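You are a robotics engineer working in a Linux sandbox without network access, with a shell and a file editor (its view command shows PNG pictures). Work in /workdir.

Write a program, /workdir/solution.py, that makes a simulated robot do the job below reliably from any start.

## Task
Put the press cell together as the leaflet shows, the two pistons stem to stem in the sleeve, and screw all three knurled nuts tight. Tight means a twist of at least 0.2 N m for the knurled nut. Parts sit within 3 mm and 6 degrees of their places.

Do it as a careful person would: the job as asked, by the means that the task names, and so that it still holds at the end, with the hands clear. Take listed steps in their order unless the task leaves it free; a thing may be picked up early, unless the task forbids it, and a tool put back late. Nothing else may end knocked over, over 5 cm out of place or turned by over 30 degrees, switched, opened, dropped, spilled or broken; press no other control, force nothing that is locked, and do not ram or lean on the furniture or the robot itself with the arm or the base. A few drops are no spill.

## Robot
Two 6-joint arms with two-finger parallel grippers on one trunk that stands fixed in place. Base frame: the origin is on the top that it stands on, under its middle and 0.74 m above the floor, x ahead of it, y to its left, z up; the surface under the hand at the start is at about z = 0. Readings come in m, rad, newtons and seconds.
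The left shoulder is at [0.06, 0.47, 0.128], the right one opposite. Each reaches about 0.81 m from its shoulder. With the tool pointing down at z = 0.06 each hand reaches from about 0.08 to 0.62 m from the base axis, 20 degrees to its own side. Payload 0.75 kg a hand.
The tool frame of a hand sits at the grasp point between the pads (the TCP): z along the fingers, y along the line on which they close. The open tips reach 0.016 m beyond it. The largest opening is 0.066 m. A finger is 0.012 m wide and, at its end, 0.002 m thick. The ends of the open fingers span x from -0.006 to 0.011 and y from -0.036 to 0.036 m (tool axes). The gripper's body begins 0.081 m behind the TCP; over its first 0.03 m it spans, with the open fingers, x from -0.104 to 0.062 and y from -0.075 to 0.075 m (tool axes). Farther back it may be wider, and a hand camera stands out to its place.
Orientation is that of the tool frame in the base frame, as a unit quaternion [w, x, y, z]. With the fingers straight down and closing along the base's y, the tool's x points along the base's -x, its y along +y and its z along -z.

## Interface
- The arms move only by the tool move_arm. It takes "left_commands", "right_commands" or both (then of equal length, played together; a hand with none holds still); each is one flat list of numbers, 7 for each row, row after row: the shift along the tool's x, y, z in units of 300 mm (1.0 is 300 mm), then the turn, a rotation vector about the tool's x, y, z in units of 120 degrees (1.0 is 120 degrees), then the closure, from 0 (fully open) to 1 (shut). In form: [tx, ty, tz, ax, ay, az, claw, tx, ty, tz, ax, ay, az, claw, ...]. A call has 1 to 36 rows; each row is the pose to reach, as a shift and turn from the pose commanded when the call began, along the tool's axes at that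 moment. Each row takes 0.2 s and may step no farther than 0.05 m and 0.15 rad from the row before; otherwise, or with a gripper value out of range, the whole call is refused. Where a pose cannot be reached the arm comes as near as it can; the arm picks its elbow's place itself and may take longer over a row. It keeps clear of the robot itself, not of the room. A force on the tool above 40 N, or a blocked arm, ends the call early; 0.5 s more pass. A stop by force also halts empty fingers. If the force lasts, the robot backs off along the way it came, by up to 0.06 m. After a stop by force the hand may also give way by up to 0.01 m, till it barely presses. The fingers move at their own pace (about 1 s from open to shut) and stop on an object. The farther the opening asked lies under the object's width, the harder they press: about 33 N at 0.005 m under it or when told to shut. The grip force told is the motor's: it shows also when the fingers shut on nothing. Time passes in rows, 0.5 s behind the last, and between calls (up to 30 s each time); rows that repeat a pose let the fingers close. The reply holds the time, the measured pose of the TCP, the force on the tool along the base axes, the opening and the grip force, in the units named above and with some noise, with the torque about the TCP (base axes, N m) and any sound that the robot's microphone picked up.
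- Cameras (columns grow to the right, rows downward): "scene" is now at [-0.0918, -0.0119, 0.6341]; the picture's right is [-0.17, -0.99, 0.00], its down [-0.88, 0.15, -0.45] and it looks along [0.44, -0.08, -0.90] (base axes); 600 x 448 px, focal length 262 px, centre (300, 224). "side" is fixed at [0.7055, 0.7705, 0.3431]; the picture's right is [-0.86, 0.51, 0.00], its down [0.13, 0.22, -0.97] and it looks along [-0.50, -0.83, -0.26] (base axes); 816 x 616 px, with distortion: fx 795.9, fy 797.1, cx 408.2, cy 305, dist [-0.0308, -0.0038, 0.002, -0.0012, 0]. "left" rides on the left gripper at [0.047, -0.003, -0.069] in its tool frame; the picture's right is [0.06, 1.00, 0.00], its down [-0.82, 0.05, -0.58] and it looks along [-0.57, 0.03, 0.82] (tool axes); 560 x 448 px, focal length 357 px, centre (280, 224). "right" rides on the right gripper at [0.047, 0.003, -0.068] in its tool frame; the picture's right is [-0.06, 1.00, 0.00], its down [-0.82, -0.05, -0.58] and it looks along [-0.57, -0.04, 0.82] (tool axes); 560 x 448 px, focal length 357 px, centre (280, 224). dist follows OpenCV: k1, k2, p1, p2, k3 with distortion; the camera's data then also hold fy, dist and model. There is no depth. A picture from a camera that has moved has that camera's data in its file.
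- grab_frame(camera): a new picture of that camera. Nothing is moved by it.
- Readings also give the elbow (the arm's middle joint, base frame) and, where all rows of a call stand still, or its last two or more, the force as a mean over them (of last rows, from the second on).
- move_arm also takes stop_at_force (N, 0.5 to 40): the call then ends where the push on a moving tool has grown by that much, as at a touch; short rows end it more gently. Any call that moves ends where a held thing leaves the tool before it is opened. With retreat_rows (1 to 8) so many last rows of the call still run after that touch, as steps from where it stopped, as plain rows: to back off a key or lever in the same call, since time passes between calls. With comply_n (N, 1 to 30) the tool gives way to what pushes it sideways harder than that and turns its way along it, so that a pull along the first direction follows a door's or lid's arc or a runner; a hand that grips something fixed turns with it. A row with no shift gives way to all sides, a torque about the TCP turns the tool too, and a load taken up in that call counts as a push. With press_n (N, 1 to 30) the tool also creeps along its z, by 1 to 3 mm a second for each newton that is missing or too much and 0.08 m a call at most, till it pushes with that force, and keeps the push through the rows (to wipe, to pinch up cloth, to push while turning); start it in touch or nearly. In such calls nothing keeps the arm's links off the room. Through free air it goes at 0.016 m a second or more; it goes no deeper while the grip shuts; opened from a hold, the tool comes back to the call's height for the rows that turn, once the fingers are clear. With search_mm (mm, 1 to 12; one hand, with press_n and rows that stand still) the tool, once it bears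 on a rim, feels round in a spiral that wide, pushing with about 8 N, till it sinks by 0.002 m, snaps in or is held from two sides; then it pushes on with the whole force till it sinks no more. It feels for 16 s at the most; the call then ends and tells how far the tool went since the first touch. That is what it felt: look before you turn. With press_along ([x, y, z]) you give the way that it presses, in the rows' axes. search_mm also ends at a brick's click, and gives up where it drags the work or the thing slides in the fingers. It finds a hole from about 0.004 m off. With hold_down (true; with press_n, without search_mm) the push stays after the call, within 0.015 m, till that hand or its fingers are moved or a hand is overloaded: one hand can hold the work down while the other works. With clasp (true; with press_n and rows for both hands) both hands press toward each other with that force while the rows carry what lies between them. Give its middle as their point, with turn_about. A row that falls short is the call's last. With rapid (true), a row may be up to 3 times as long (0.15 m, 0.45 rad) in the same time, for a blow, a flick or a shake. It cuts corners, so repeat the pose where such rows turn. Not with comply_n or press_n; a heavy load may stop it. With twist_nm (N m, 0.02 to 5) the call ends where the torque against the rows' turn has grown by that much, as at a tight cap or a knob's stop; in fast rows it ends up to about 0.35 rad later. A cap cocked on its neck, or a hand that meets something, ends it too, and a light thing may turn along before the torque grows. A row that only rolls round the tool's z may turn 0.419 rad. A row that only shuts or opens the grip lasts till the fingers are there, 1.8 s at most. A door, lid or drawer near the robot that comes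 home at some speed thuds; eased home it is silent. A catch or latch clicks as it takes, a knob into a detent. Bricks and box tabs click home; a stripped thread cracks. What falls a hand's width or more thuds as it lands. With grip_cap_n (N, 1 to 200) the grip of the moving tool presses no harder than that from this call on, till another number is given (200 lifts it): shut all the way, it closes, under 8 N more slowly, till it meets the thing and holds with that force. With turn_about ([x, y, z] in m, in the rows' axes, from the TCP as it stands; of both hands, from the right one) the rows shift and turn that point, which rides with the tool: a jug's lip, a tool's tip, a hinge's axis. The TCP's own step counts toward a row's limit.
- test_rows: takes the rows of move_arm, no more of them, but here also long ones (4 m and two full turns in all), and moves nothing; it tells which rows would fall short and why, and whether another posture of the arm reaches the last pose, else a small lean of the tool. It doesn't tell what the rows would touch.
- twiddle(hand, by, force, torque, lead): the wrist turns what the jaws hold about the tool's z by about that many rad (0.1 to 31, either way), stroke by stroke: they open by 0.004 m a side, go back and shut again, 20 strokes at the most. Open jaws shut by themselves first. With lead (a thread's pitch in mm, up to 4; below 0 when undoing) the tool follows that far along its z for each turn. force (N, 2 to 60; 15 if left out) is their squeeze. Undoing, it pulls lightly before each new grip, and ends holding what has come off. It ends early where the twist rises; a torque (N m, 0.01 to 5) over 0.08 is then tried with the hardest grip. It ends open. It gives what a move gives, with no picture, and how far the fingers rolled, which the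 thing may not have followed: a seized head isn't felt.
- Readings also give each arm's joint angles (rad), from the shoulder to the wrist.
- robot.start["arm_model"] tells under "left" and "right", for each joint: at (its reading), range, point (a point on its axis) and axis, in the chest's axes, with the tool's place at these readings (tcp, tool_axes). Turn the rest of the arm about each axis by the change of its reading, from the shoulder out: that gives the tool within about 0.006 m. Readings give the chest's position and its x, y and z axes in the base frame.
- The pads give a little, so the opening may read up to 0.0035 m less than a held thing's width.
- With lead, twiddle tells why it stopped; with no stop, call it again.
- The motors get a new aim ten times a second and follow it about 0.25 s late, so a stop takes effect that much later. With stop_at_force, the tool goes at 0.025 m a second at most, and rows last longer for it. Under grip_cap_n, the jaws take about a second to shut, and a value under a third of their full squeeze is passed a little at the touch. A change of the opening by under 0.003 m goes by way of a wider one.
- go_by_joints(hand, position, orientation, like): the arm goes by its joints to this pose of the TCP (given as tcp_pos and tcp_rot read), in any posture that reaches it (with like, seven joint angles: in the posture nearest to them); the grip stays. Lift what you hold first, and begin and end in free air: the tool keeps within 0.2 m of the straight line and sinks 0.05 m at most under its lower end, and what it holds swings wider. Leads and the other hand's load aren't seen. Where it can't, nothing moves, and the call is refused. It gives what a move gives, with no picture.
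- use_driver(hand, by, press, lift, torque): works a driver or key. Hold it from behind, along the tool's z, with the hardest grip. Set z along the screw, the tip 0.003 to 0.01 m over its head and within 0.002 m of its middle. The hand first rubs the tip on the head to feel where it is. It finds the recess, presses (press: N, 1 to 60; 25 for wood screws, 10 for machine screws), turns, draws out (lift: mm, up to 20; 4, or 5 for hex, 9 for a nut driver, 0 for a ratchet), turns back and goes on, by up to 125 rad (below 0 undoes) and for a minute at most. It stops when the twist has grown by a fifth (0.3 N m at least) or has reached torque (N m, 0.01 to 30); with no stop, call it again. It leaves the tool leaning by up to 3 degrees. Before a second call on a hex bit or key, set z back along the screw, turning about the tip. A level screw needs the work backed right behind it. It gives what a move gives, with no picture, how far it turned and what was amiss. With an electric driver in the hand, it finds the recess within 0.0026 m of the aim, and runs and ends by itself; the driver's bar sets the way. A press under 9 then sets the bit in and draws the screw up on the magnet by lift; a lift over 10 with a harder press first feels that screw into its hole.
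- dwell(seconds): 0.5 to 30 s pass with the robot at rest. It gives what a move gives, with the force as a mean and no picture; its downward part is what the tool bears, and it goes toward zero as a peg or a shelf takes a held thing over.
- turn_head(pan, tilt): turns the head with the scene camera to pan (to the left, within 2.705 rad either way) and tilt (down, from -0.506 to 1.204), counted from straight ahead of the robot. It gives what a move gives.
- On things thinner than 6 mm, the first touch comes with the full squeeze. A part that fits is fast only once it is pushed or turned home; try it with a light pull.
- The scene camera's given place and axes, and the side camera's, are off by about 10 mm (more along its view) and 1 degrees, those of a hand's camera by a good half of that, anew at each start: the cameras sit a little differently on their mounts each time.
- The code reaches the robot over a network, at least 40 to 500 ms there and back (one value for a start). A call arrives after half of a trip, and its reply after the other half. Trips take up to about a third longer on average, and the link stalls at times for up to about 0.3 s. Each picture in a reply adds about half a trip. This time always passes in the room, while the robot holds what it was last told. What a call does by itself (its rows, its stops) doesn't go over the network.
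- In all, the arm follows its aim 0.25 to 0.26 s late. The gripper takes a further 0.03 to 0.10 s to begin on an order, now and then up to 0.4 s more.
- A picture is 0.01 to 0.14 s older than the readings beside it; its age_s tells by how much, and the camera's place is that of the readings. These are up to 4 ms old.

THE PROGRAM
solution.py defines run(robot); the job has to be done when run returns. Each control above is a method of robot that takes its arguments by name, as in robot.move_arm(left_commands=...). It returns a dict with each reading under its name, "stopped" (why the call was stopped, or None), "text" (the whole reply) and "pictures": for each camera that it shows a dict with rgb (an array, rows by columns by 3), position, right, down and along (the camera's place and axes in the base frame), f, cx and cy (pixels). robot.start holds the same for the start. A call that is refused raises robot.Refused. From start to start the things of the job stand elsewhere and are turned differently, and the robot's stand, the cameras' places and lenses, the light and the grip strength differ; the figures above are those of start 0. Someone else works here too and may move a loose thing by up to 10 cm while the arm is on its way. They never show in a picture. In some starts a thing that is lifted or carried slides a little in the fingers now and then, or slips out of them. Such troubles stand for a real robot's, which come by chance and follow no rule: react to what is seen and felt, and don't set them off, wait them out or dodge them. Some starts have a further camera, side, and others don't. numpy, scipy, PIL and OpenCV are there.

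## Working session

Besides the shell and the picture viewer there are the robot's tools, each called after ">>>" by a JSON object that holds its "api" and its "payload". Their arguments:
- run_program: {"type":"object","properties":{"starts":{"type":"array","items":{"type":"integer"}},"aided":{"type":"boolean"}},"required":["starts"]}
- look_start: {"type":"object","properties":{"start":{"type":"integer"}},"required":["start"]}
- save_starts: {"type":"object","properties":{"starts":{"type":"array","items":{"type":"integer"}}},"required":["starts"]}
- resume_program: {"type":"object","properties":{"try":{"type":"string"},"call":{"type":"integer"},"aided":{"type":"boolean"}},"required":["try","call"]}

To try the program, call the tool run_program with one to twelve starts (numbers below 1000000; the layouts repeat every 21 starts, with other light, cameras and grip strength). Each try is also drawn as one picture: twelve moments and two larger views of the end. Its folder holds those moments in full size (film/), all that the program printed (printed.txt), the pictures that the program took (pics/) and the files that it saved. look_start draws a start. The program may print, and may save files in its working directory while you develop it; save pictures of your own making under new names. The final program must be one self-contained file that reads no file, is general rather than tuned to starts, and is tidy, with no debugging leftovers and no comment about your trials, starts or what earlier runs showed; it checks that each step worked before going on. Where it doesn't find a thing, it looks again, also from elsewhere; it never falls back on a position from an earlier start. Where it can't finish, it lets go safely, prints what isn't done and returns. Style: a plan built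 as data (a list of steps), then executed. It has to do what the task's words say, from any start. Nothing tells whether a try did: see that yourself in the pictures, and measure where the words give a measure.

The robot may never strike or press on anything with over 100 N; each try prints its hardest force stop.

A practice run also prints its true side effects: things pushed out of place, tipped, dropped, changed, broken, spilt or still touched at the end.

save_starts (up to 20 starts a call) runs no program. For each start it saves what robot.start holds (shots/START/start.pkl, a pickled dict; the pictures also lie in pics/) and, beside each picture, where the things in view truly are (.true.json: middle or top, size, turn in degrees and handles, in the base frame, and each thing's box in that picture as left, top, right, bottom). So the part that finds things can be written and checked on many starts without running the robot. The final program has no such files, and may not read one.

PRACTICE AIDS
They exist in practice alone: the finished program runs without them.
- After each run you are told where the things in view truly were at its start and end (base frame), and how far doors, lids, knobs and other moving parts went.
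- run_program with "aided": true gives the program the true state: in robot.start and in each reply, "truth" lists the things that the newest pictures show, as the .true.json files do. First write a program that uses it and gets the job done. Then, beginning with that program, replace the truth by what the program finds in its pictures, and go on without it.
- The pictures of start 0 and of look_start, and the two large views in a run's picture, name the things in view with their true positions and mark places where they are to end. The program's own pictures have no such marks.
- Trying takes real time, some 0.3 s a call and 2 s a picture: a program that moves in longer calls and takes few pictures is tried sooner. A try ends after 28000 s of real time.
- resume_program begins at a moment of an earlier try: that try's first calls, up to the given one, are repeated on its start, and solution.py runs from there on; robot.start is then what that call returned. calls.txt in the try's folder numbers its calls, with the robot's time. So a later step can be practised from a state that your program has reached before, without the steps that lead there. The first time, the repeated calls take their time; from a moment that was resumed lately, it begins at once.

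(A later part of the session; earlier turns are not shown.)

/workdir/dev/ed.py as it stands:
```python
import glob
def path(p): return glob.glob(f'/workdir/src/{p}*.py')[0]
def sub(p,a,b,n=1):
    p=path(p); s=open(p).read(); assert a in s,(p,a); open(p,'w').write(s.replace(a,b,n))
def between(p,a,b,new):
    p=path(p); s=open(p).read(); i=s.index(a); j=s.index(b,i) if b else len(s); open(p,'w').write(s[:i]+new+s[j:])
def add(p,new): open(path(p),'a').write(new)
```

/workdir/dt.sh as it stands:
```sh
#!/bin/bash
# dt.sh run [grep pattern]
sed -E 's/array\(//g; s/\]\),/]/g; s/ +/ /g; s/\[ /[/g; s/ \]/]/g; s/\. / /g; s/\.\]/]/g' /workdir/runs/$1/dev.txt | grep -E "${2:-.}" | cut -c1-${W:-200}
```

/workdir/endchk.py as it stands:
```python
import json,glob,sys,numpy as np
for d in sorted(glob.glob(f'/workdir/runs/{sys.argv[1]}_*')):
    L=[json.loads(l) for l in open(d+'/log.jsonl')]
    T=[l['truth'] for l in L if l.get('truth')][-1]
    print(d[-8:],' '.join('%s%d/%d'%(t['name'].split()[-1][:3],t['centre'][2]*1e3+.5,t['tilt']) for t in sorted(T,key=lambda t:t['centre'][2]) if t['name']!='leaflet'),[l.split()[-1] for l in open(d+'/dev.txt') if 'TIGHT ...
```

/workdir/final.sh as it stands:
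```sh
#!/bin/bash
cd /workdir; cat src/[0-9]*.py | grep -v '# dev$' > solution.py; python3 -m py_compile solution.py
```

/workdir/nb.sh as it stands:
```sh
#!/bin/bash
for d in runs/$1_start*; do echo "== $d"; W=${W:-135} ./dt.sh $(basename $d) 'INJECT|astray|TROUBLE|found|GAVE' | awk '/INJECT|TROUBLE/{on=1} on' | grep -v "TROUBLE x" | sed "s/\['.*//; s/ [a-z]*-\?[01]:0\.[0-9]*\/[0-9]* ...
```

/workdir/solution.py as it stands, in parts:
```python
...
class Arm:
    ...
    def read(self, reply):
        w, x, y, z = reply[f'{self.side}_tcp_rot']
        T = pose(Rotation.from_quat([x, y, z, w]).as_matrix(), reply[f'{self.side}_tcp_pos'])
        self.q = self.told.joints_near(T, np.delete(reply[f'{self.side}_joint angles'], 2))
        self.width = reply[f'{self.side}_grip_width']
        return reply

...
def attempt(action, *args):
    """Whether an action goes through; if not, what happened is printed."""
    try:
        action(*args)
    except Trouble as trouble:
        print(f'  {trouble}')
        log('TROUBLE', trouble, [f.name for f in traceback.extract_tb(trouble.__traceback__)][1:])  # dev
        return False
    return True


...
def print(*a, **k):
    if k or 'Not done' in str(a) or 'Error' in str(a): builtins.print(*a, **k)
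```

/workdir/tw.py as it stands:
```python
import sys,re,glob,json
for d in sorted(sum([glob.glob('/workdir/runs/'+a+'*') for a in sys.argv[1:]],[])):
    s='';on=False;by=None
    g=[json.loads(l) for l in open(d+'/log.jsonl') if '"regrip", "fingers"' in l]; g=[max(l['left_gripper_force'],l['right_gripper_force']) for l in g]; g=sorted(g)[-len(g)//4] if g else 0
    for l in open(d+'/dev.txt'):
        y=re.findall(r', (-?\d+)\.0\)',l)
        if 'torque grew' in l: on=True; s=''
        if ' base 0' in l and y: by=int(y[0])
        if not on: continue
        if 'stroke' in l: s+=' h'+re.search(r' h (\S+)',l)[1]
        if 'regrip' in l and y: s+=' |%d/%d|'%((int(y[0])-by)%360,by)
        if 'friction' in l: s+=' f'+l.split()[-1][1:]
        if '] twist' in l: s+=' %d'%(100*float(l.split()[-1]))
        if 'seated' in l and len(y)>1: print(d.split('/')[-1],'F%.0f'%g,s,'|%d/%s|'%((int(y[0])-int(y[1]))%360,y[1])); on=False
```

```bash
cd /workdir; H=8 ./nb.sh 047; python3 tw.py 047 2>&1 | tail -14; python3 endchk.py 047 | tail -14
```

```text
== runs/047_start108
[305 907s] TROUBLE the left arm was stopped in row 9 (left hand): the held thing left the tool; the commanded pose is now the measured 
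[313 920s] found jacket [164.2 223 15] tilt 0 ([170., 223., 15] 0, -12.0)
[365 1033s] TROUBLE the piston is not where it was seen last 
[372 1046s] found piston [316.1 -245.4 12.5] tilt 112 ([324., -244., 12] 112, 17.0)
== runs/047_start109
== runs/047_start110
[73 169s] TROUBLE the cup is not where it was seen last 
[82 183s] found cup [263 -207.9 6.1] tilt 0 ([270., -207., 6] 0, 33.0)
== runs/047_start111
[124 327s] TROUBLE the sleeve is not where it was seen last 
[131 341s] found sleeve [102.2 -304 20] tilt 0 ([106., -300., 20] 0, 78.0)
== runs/047_start112
[155 346s] TROUBLE the jacket is not where it was seen last 
[162 359s] found jacket [172.4 99.8 15.2] tilt 0 ([175., 97., 15] 0, -78.0)
== runs/047_start113
[89 208s] TROUBLE the cup is not where it was seen last 
[96 222s] found cup [442.4 -63.3 6.1] tilt 0 ([439., -60., 6] 0, -107.0)
== runs/047_start114
[77 178s] TROUBLE the left arm was stopped in row 6 (left hand): the held thing left the tool; the commanded pose is now the measured o
[85 193s] found cup [-28.9 234.3 6.1] tilt 0 ([-20., 234., 6] 0, -14.0)
[124 276s] TROUBLE the cup does not enter its seat 
[142 306s] found cup [239.3 38.9 6] tilt 0 ([249., 39., 6] 0, -17.0)
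[223 467s] TROUBLE the jacket is not where it was seen last 
[230 480s] found jacket [67 57.6 14.9] tilt 0 ([76., 57., 15] 0, -60.0)
[245 512s] TROUBLE the left arm cannot follow a straight line here 
[246 519s] TROUBLE the left arm was stopped in row 23 (left hand): the held thing left the tool; the commanded pose is now the measured
== runs/047_start115
[119 266s] TROUBLE the sleeve is not where it was seen last 
[126 281s] found sleeve [300.7 93.3 20.3] tilt 0 ([295., 92., 20] 0, -127.0)
== runs/047_start116
[185 470s] TROUBLE the right arm was stopped (right hand): the held thing left the tool; the commanded pose is now the measured one 
[193 485s] found piston [283.9 -178.7 17.7] tilt 0 ([278., -179., 18] 0, -87.0)
== runs/047_start117
[434 917s] TROUBLE the left arm was stopped in row 6 (left hand): the held thing left the tool; the commanded pose is now the measured 
[435 918s] TROUBLE the left arm was stopped (left hand): the held thing left the tool; the commanded pose is now the measured one 
[444 934s] found nut [263.8 -30.6 8.8] tilt 180 ([262., -33., 9] 180, 68.0)
== runs/047_start118
[112 228s] TROUBLE the piston is not where it was seen last 
[120 239s] found piston [360.5 -330.4 18] tilt 0 ([357., -332., 18] 0, 150.0)
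== runs/047_start122
[417 845s] TROUBLE the nut is not where it was seen last 
[424 856s] found nut [184 199.8 8.9] tilt 0 ([190., 202., 9] 0, -176.0)
047_start115 F28  h0.0 f.030 |178/-48| 19 26 26 |175/-48|
047_start115 F28  h0.0 f.030 |116/-49| 21 31 26 |106/-49|
047_start116 F33  h0.0 f.030 |146/165| 31 25 |143/165|
047_start116 F33  h0.0 f.030 |286/162| 28 31 |285/162|
047_start116 F33  h0.0 f.040 |73/166| 18 28 33 |69/166|
047_start117 F33  h0.0 f.030 |69/-90| 30 33 |63/-90|
047_start117 F33  h0.0 f.030 |112/-94| 15 24 31 |105/-94|
047_start117 F33  h0.0 f.030 |185/-93| 27 32 |179/-93|
047_start118 F24  h0.0 f.030 |39/-169| 24 25 |35/-170|
047_start118 F24  h0.0 f.030 |247/-171| 18 14 10 19 19 13 |246/-171| 10 26 30 |243/-171|
047_start118 F24  h0.0 f.035 |165/-172| 18 15 13 16 27 24 |163/-172|
047_start122 F33  h0.0 f.030 |277/90| 37 28 |276/90|
047_start122 F33  h0.0 f.030 |71/91| 19 26 27 |66/91|
047_start122 F33  h0.0 f.030 |319/91| 19 15 25 34 |313/91|
start108 cup20/0 pis40/0 jac51/0 sle56/0 bas62/0 pis76/180 cup96/180 pla108/0 nut123/0 nut123/0 nut123/0 ['0.28', '0.25', '0.24']
start109 cup20/0 pis40/0 jac51/0 sle56/0 bas62/0 pis76/180 cup96/180 pla108/0 nut123/0 nut123/0 nut123/0 ['0.25', '0.27', '0.26']
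start110 cup20/0 pis40/0 jac51/0 sle56/0 bas62/0 pis76/180 cup96/180 pla108/0 nut123/0 nut123/0 nut123/0 ['0.29', '0.26', '0.27']
start111 cup20/0 pis40/0 jac51/0 sle56/0 bas62/0 pis76/180 cup96/180 pla108/0 nut123/0 nut123/0 nut123/0 ['0.25', '0.29', '0.32']
start112 cup20/0 pis40/0 jac51/0 sle56/0 bas62/0 pis76/180 cup96/180 pla108/0 nut123/0 nut123/0 nut123/0 ['0.26', '0.29', '0.33']
start113 cup20/0 pis40/0 jac51/0 sle56/0 bas62/0 pis76/180 cup96/180 pla108/0 nut123/0 nut123/0 nut123/0 ['0.24', '0.24', '0.24']
start114 cup20/0 pis40/0 jac51/180 sle56/0 bas62/0 pis76/180 cup96/180 pla108/0 nut123/0 nut123/0 nut123/0 ['0.24', '0.23', '0.24']
start115 cup20/0 pis40/0 jac51/0 sle56/0 bas62/0 pis76/180 cup96/180 pla108/0 nut123/0 nut123/0 nut123/0 ['0.23', '0.26', '0.26']
start116 cup20/0 pis40/0 jac51/0 sle56/0 bas62/0 pis76/180 cup96/180 pla108/0 nut123/0 nut123/0 nut123/0 ['0.25', '0.29', '0.29']
start117 cup20/0 pis40/0 jac51/0 sle56/0 bas62/0 pis76/180 cup96/180 pla108/0 nut123/0 nut123/0 nut123/0 ['0.30', '0.24', '0.27']
start118 cup20/0 pis40/0 jac51/0 sle56/0 bas62/0 pis76/180 cup96/180 pla108/0 nut123/0 nut123/0 nut123/0 ['0.24', '0.26', '0.24']
start122 cup20/0 pis40/0 jac51/0 sle56/0 bas62/0 pis76/180 cup96/180 pla108/0 nut123/0 nut123/0 nut123/0 ['0.29', '0.26', '0.25']
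```

```bash
cd /workdir; W=210 ./dt.sh 047_start114 '^\[(8[5-9]|9[0-9]|1[01][0-9]|12[0-4]) ' | grep -v "sight\|inspect"; echo;  W=230 ./dt.sh 047_start114 '^\[2(3[0-9]|4[0-9]|5[0-9]|6[0-9]) ' | grep -v inspect; W=200 ./dt.sh 047_start114 'TROUBLE|astray|leg' | tail -22
```

```text
[85 193s] hollow 0.399 
[85 193s] found cup [-28.9 234.3 6.1] tilt 0 cup1:0.66/66 cup-1:0.63/40 pis-0:0.53/25 pis-0:0.51/24 ([-20., 234., 6] 0, -14.0)
[85 193s] leg cup [-28.9 234.3 6.1] right grip 0 55 cost 5.2 4.7 0.0 None
[88 208s] hollow 0.316 
[94 220s] at grasp [0 -1 -2.8]
[98 223s] hold cup 0.79 271 [0.2 0 0.2 0.1 -1.8 -0.2] loose 0.83 [0.1 0 0.4 0.1 -2 -0.2] w 39.0
[98 223s] at [-29.7 233.1 51.1] tilt 1.9 ([-21., 233., 50] 2, -13.0)
[100 228s] hold cup 0.78 271 [0.1 0 -0 -0 -0.1 0] loose 0.79 [0.1 0 0 0 -0.1 -0] w 39.0
[100 228s] at [129.3 -114.9 138.5] tilt 1.3 ([139., -115., 138] 1, 45.0)
[100 228s] base 0.74 325 [0.2 -0.2 0.8 -0 -0.1 -0] [127.2 -114.2 0.8] ([137., -114., 62] 0, 50.0)
[102 232s] hold cup 0.85 271 [-0 -0 0 0 0 -0] loose 0.85 [-0 -0 0.1 0 0 -0] w 39.0
[102 232s] at [126.6 -117.2 27.9] tilt 0.4 ([136., -117., 27] 0, 45.0)
[102 232s] base 0.70 325 [-0.3 0.2 -0.4 0.1 0.1 -0.1] [126.9 -114.1 0.4] ([137., -114., 62] 0, 50.0)
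[106 240s] settled [-0.1 -0.5 5.7]
[107 242s] pushed -5 [-0.3 0.2 2.6] [-0.4, -0.3, 7.9]
[108 247s] wiggled -5 [-0.2 1.3 2.5]
[110 248s] hold cup 0.86 254 [-0 -0 0 0 -0 -0] loose 0.86 [-0 -0 0 0 -0 0] w 39.0
[110 248s] at [126.3 -114.5 27.8] tilt 0.1 ([136., -115., 27] 0, 45.0)
[110 248s] base 0.70 233 [0.2 0.2 -0.1 -0 -0 -0.2] [127.2 -113.9 0.3] ([137., -114., 62] 0, 50.0)
[114 255s] settled [0.6 -0.2 5.5]
[115 257s] pushed -5 [0.2 -0.9 2.6] [-3.6, -5.2, 7.1]
[116 262s] wiggled -5 [0.2 -0.5 2.7]
[118 263s] hold cup 0.85 261 [0 0 -0 -0 -0 0] loose 0.85 [0 -0 -0 -0 -0 0] w 39.0
[118 263s] at [126.9 -114.4 28.5] tilt 0.1 ([137., -114., 28] 0, 45.0)
[118 263s] base 0.71 267 [-0.2 -0.1 -0 0 0 0.2] [127 -114 0.3] ([137., -114., 62] 0, 50.0)
[121 268s] settled [-0.3 0.1 4.8]
[122 271s] pushed -5 [-0.1 -0.4 2.8] [-1.2, -2.5, 7.4]
[123 275s] wiggled -5 [0.1 -0.3 2.9]
[124 276s] TROUBLE the cup does not enter its seat ['carry_out', 'insert']

[230 480s] found jacket [67 57.6 14.9] tilt 0 jac1:0.74/86 ([76., 57., 15] 0, -60.0)
[230 480s] leg jacket [67 57.6 14.9] left grip 0 -15 cost 2.5 4.5 0.0 None
[232 486s] sight jacket 0.81 229 [-0.4 0.2 0] [66.7 57.7 14.9] ([76., 57., 15] 0, -60.0)
[234 490s] sight jacket 0.90 234 [0.4 0.1 0.2] [67 57.8 15.1] ([76., 57., 15] 0, -60.0)
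[238 497s] at grasp [0.2 -0.9 -0.2]
[239 497s] sight jacket 0.80 356 [-0.3 -0.5 -0.3] [66.7 57.3 14.9] ([76., 57., 15] 0, -60.0)
[242 501s] hold jacket 0.83 277 [-0.1 -0 0 -0.2 -0.1 -0.1] loose 0.84 [-0.2 -0 0.1 -0.3 -0.1 -0.1] w 37.3
[242 501s] at [67 55.8 59.4] tilt 0.3 ([76., 56., 59] 0, -60.0)
[245 512s] hold jacket 0.23 279 [-0.6 -0 0.8 0 0.1 0] loose 0.72 [-2.1 -0 12.1 0 3.1 0] w 37.2
[245 512s] at [128.2 -114.2 142.3] tilt 2.9 ([138., -115., 142] 3, 72.0)
[245 512s] base 0.68 590 [-0.2 0.4 -0 -0 0.1 -0] [126.8 -113.6 -0.1] ([137., -114., 62] 0, 50.0)
[245 512s] TROUBLE the left arm cannot follow a straight line here ['carry_out', 'insert', 'approach', 'glide']
[246 519s] move_arm STOPPED stopped in row 23 (left hand): the held thing left the tool; the commanded pose is now the measured one
[246 519s] TROUBLE the left arm was stopped in row 23 (left hand): the held thing left the tool; the commanded pose is now the measured one ['stand_back', 'set_aside', 'put_down', 'bring', 'travel', 'follow', 'play', 'call']
[250 526s] cell in overview 0.82 [-0 -0.6 -0 0 -0 -0]
[254 531s] found nut [343.6 -160.4 8.8] tilt 0 nut1:0.83/27 ([353., -160., 9] 0, 131.0)
[258 546s] found jacket [289.2 -207 18.4] tilt 90 jac0:0.82/98 jac-0:0.83/92 ([299., -207., 19] 90, -7.0)
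[258 546s] leg jacket [289.2 -207 18.4] right grip 0 65 cost 3.0 3.9 0.0 None
[260 552s] sight jacket 0.81 203 [0.4 0.2 -0.3] [289.6 -206.8 18.1] ([299., -207., 19] 90, -7.0)
[262 556s] sight jacket 0.77 218 [-0.4 -0.8 0.6] [289.2 -207.6 18.6] ([299., -207., 19] 90, -7.0)
[264 560s] at grasp [0.5 0.4 0]
[265 560s] sight jacket 0.76 234 [0.1 0.1 0.3] [289.3 -207.5 18.9] ([299., -207., 19] 90, -7.0)
[268 563s] hold jacket 0.72 167 [-0 0 0 0 -0.1 -0] loose 0.73 [-0 0 0 0 -0.1 -0.1] w 37.3
[268 563s] at [288.5 -208.3 61.3] tilt 90.0 ([299., -208., 61] 90, -5.0)
[66 153s] leg cup [-31.2 228.7 6.1] left grip 0 55 cost 3.9 4.4 0.0 None
[77 178s] TROUBLE the left arm was stopped in row 6 (left hand): the held thing left the tool; the commanded pose is now the measured one ['carry_out', 'pick', 'glide', 'play', 'call']
[85 193s] leg cup [-28.9 234.3 6.1] right grip 0 55 cost 5.2 4.7 0.0 None
[124 276s] TROUBLE the cup does not enter its seat ['carry_out', 'insert']
[142 306s] leg cup [239.3 38.9 6] left grip 0 55 cost 8.0 4.4 0.0 None
[168 353s] leg piston [274.2 -34.5 17.9] right grip 3 -15 cost 3.0 5.1 0.0 None
[193 402s] leg sleeve [88.4 270 20.4] left grip 0 -15 cost 2.2 4.3 0.0 None
[218 451s] leg jacket [137.8 28.5 15.1] right grip 0 -15 cost 2.6 3.1 0.0 None
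[223 467s] TROUBLE the jacket is not where it was seen last ['carry_out', 'pick', 'sight']
[230 480s] leg jacket [67 57.6 14.9] left grip 0 -15 cost 2.5 4.5 0.0 None
[245 512s] TROUBLE the left arm cannot follow a straight line here ['carry_out', 'insert', 'approach', 'glide']
[246 519s] TROUBLE the left arm was stopped in row 23 (left hand): the held thing left the tool; the commanded pose is now the measured one ['stand_back', 'set_aside', 'put_down', 'bring', 'travel', '
[258 546s] leg jacket [289.2 -207 18.4] right grip 0 65 cost 3.0 3.9 0.0 None
[284 594s] leg piston [480.2 -213.3 18.1] right grip 0 65 cost 3.1 3.3 31.6 ([223.6, -337.6, 15] [-0.2, 1 , 0]))
[307 638s] leg piston [219 -321.6 15] right grip 2 -65 cost 3.7 4.5 0.0 None
[330 678s] leg cup [190.8 -219.2 6.2] right grip 1 -15 cost 3.0 2.9 0.0 None
[352 716s] leg plate [356.9 -345.3 6.2] right grip 0 10 cost 3.2 2.5 0.0 None
[376 752s] leg nut [343.6 -160.4 8.8] right grip 0 0 cost 2.5 19.5 0.0 None
[466 926s] leg nut [409.3 -174.3 8.8] right grip 0 0 cost 2.5 19.2 0.0 None
[568 1104s] leg nut [460.6 -151.3 8.9] right grip 0 0 cost 2.5 19.2 0.0 None
```

```bash
cd /workdir; grep -l Traceback runs/0[34]*/dev.txt; ./final.sh; cat src/20_shapes.py; python3 - <<'E'
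import ast,re,collections,builtins
s=open('/workdir/solution.py').read(); t=ast.parse(s)
words=collections.Counter(re.findall(r'[A-Za-z_]\w*',s))
defs=set()
for n in ast.walk(t):
    if isinstance(n,(ast.FunctionDef,ast.ClassDef)): defs.add(n.name)
    if isinstance(n,ast.Name) and isinstance(n.ctx,ast.Store): defs.add(n.id)
    if isinstance(n,ast.Attribute) and isinstance(n.ctx,ast.Store): defs.add(n.attr)
    if isinstance(n,ast.arg): defs.add(n.arg)
    if isinstance(n,ast.alias): defs.add((n.asname or n.name).split('.')[0])
loads={n.id for n in ast.walk(t) if isinstance(n,ast.Name) and isinstance(n.ctx,ast.Load)}
attrs={n.attr for n in ast.walk(t) if isinstance(n,ast.Attribute) and isinstance(n.ctx,ast.Load)}
print('unused',sorted(defs-loads-attrs)); print('undefined',sorted(loads-defs-set(dir(builtins))))
for f in ast.walk(t):
    if isinstance(f,ast.FunctionDef):
        st={n.id for n in ast.walk(f) if isinstance(n,ast.Name) and isinstance(n.ctx,ast.Store)}|{a.arg for a in f.args.args}
        ld={n.id for n in ast.walk(f) if isinstance(n,ast.Name) and isinstance(n.ctx,ast.Load)}
        if st-ld-{'_','self'}: print(f.name,st-ld-{'_','self'})
E
grep -n -i "log(\|truth\|true_of\|open(\|pickle\|dev\b\|trial\|start [0-9]\|earlier\|todo" solution.py | grep -v "np.log"; grep -n "print(" solution.py
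```

```text
# ---------------------------------------------------------------- the parts' shapes

class Shape:
    """Turned bodies with upright axes, given in mm.

    A turned body is (x, y, profile); the profile lists (radius, z) with the solid on its left.
    """

    def __init__(self, bodies):
        self.walls = np.array([(x, y, *a, *b) for x, y, profile in bodies
                               for a, b in zip(profile, profile[1:])], float) * MM
        self.height = self.walls[:, [3, 5]].max()
        rims = np.unique(np.vstack([self.walls[:, :4], self.walls[:, [0, 1, 4, 5]]]), axis=0)
        self.rims = rims[rims[:, 2] > 0]
        self.cloud = self.creases(4 * MM)[0]
        self.radius = norm(self.cloud[:, :2], axis=1).max()

    def creases(self, gap):
        """Points on all sharp edges, and the edges' directions there."""
        lines = []
        for x, y, r, z in self.rims:
            a = np.linspace(0, 2 * np.pi, max(8, int(2 * np.pi * r / gap)), endpoint=False)
            lines.append((np.c_[x + r * np.cos(a), y + r * np.sin(a), z + 0 * a], np.c_[-np.sin(a), np.cos(a), 0 * a]))
        return joined(lines)

    def edges(self, eye, gap):
        """The edges that show from the eye: the contour, and more sparsely the creases within it."""
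        lines = [self.creases(gap)]
        for x, y, r, foot, r_top, top in self.walls:
            far = np.hypot(eye[0] - x, eye[1] - y)
            if r == r_top and top > foot and far > 1.1 * r:
                for a in heading(eye[:2] - (x, y)) + np.arccos(r / far) * np.array([-1, 1]):
                    lines.append(polyline(np.array([(x, y, foot), (x, y, top)]) + r * flat(a), gap))
        points, along = joined(lines)
        shown = ~self.hides(points, eye)
        spare = shown & (np.arange(len(points)) % 3 > 0) & (along[:, 2] == 0)
        shown[spare] = ~self.hides(points[spare] + (points[spare] - eye) * 0.5 * MM / norm(eye), eye)
        return points[shown], along[shown]

    def hides(self, points, eye):
        """Whether a turned body stands between each point and the eye."""
        x, y, r0, z0, r1, z1 = self.walls.T
        length = np.hypot(r1 - r0, z1 - z0)
        a, b = (z1 - z0) / length, (r0 - r1) / length
        ray = (eye - points) / norm(eye - points, axis=1, keepdims=True)
        ox, oy, oz, (vx, vy, vz) = points[:, :1] - x, points[:, 1:2] - y, points[:, 2:] - z0, ray.T[..., None]
        c0, c1 = a * r0 - b * oz, -b * vz
        square = a * a * (vx * vx + vy * vy) - c1 * c1 + 1e-15
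        half = a * a * (ox * vx + oy * vy) - c0 * c1
        root = np.sqrt(np.maximum(half * half - square * (a * a * (ox * ox + oy * oy) - c0 * c0), 0))
        t = np.stack([-half - root, root - half]) / square
        dr, dz = np.hypot(ox + t * vx, oy + t * vy) - r0, oz + t * vz
        run = a * dz - b * dr
        return ((t > 0.3 * MM) & (t < norm(eye - points, axis=1, keepdims=True))
                & (np.abs(a * dr + b * dz) < 1e-6) & (run > 0) & (run < length)).any((0, 2))


class Plate(Shape):
    """A flat plate with an outline that is wholly in sight from its middle, and round holes; in mm."""

    def __init__(self, outline, thickness, holes, bore):
        self.corners = np.array([(*corner, 0) for corner in outline + outline[:1]]) * MM
        super().__init__([(x, y, [(bore, thickness), (0, 0)]) for x, y in holes])

    def creases(self, gap):
        return joined([super().creases(gap)] + [polyline(self.corners + z * UP, gap) for z in (0, self.height)])

    def edges(self, eye, gap):
        points, along = self.creases(gap)
        shown = (points[:, 2] > self.height / 2) | ((np.cross(along, UP) * (eye - points)).sum(1) > 0)
        return points[shown], along[shown]

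    def hides(self, points, eye):
        edge = polyline(self.corners, 2 * MM)[0]
        share = (np.array([[0], [self.height]]) - points[:, 2]) / (eye[2] - points[:, 2] + 1e-9)
        x, y, _ = np.moveaxis(points + share[..., None] * (eye - points), -1, 0)
        extent = np.interp(np.arctan2(y, x), heading(edge.T), norm(edge, axis=1), period=2 * np.pi)
        return ((share > 0) & (share < 1) & (np.hypot(x, y) < extent)).any(0)


def joined(lines):
    return tuple(np.vstack(column) for column in zip(*lines))


def polyline(corners, gap):
    """Evenly spread points on a chain of straight lines, and the lines' directions there."""
    lines = []
    for a, b in zip(corners, corners[1:]):
        count = max(1, int(norm(b - a) / gap))
        lines.append((a + (np.arange(count)[:, None] + 0.5) / count * (b - a),
                      np.tile((b - a) / norm(b - a), (count, 1))))
    return joined(lines)


class Lines:
    """A thing known by some straight edges that always show."""

    def __init__(self, *chains):
        self.chains = [np.array(corners, float) for corners in chains]

    def edges(self, eye, gap):
        return joined([polyline(corners, gap) for corners in self.chains])


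class Group:
    """Shapes that stand together, each at its pose."""

    def __init__(self, members):
        self.members = members

    def edges(self, eye, gap):
        lines = []
        for shape, at in self.members:
            points, along = shape.edges(point(inv(at), eye), gap * norm(eye - at[:3, 3]) / norm(eye))
            points, along = apply(at, points), along @ at[:3, :3].T
            shown = in_sight(points, eye, [member for member in self.members if member[1] is not at])
            lines.append((points[shown], along[shown]))
        return joined(lines)


def in_sight(points, eye, solids):
    """Which points are hidden from the eye by none of the solids, each a shape and its pose."""
    shown = np.ones(len(points), bool)
    for solid, at in solids:
        shown[shown] = ~solid.hides(apply(inv(at), points[shown]), point(inv(at), eye))
    return shown
unused ['_']
undefined ['refusal', 'trouble']
edges {'eye'}
2141:        print(f'  {trouble}')
2167:        print(step.name)
2169:            print('Not done: ' + '; '.join(left.name for left in PLAN[number:]))
2174:            print(f'Not done: a nut is not tight, the fingers brought up only {part.twist:.2f} N m')
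```

```bash
cd /workdir/dev; python3 - <<'E'
from ed import *
sub('90','''    except Trouble as trouble:
''','''    except (Trouble, ValueError) as trouble:    # a measurement with too little to go by ends in a ValueError
''')
E
cd ..; ./final.sh; cp solution.py /tmp/final_048.py; rm -rf /tmp/src_048; cp -r src /tmp/src_048; tail -45 solution.py
```

```text
            arm.part.doubtful = True
            set_aside(bench, arm)
    bench.park(*bench.arms)
    bench.parts = [part for part in bench.parts if not part.doubtful]


def attempt(action, *args):
    """Whether an action goes through; if not, what happened is printed."""
    try:
        action(*args)
    except (Trouble, ValueError) as trouble:    # a measurement with too little to go by ends in a ValueError
        print(f'  {trouble}')
        return False
    return True


def recover(bench):
    return any(attempt(stand_back, bench) for _ in range(3))


def achieve(bench, step):
    """Try a step until it has worked; whether it has."""
    failed = []
    for tries in range(1, TRIES + 1):
        if attempt(carry_out, bench, step, failed):
            return True
        if not recover(bench) or tries - len(failed) == SEARCHES:
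            break
        if bench.calibrated:
            attempt(follow_base, bench)
    return False


def run(robot):
    bench = Bench(robot)
    attempt(bench.clear_the_view)
    for number, step in enumerate(PLAN):
        print(step.name)
        if not achieve(bench, step):
            print('Not done: ' + '; '.join(left.name for left in PLAN[number:]))
            break
    recover(bench)
    for part in bench.parts:
        if part.threaded and part.twist < TIGHT:
            print(f'Not done: a nut is not tight, the fingers brought up only {part.twist:.2f} N m')
```

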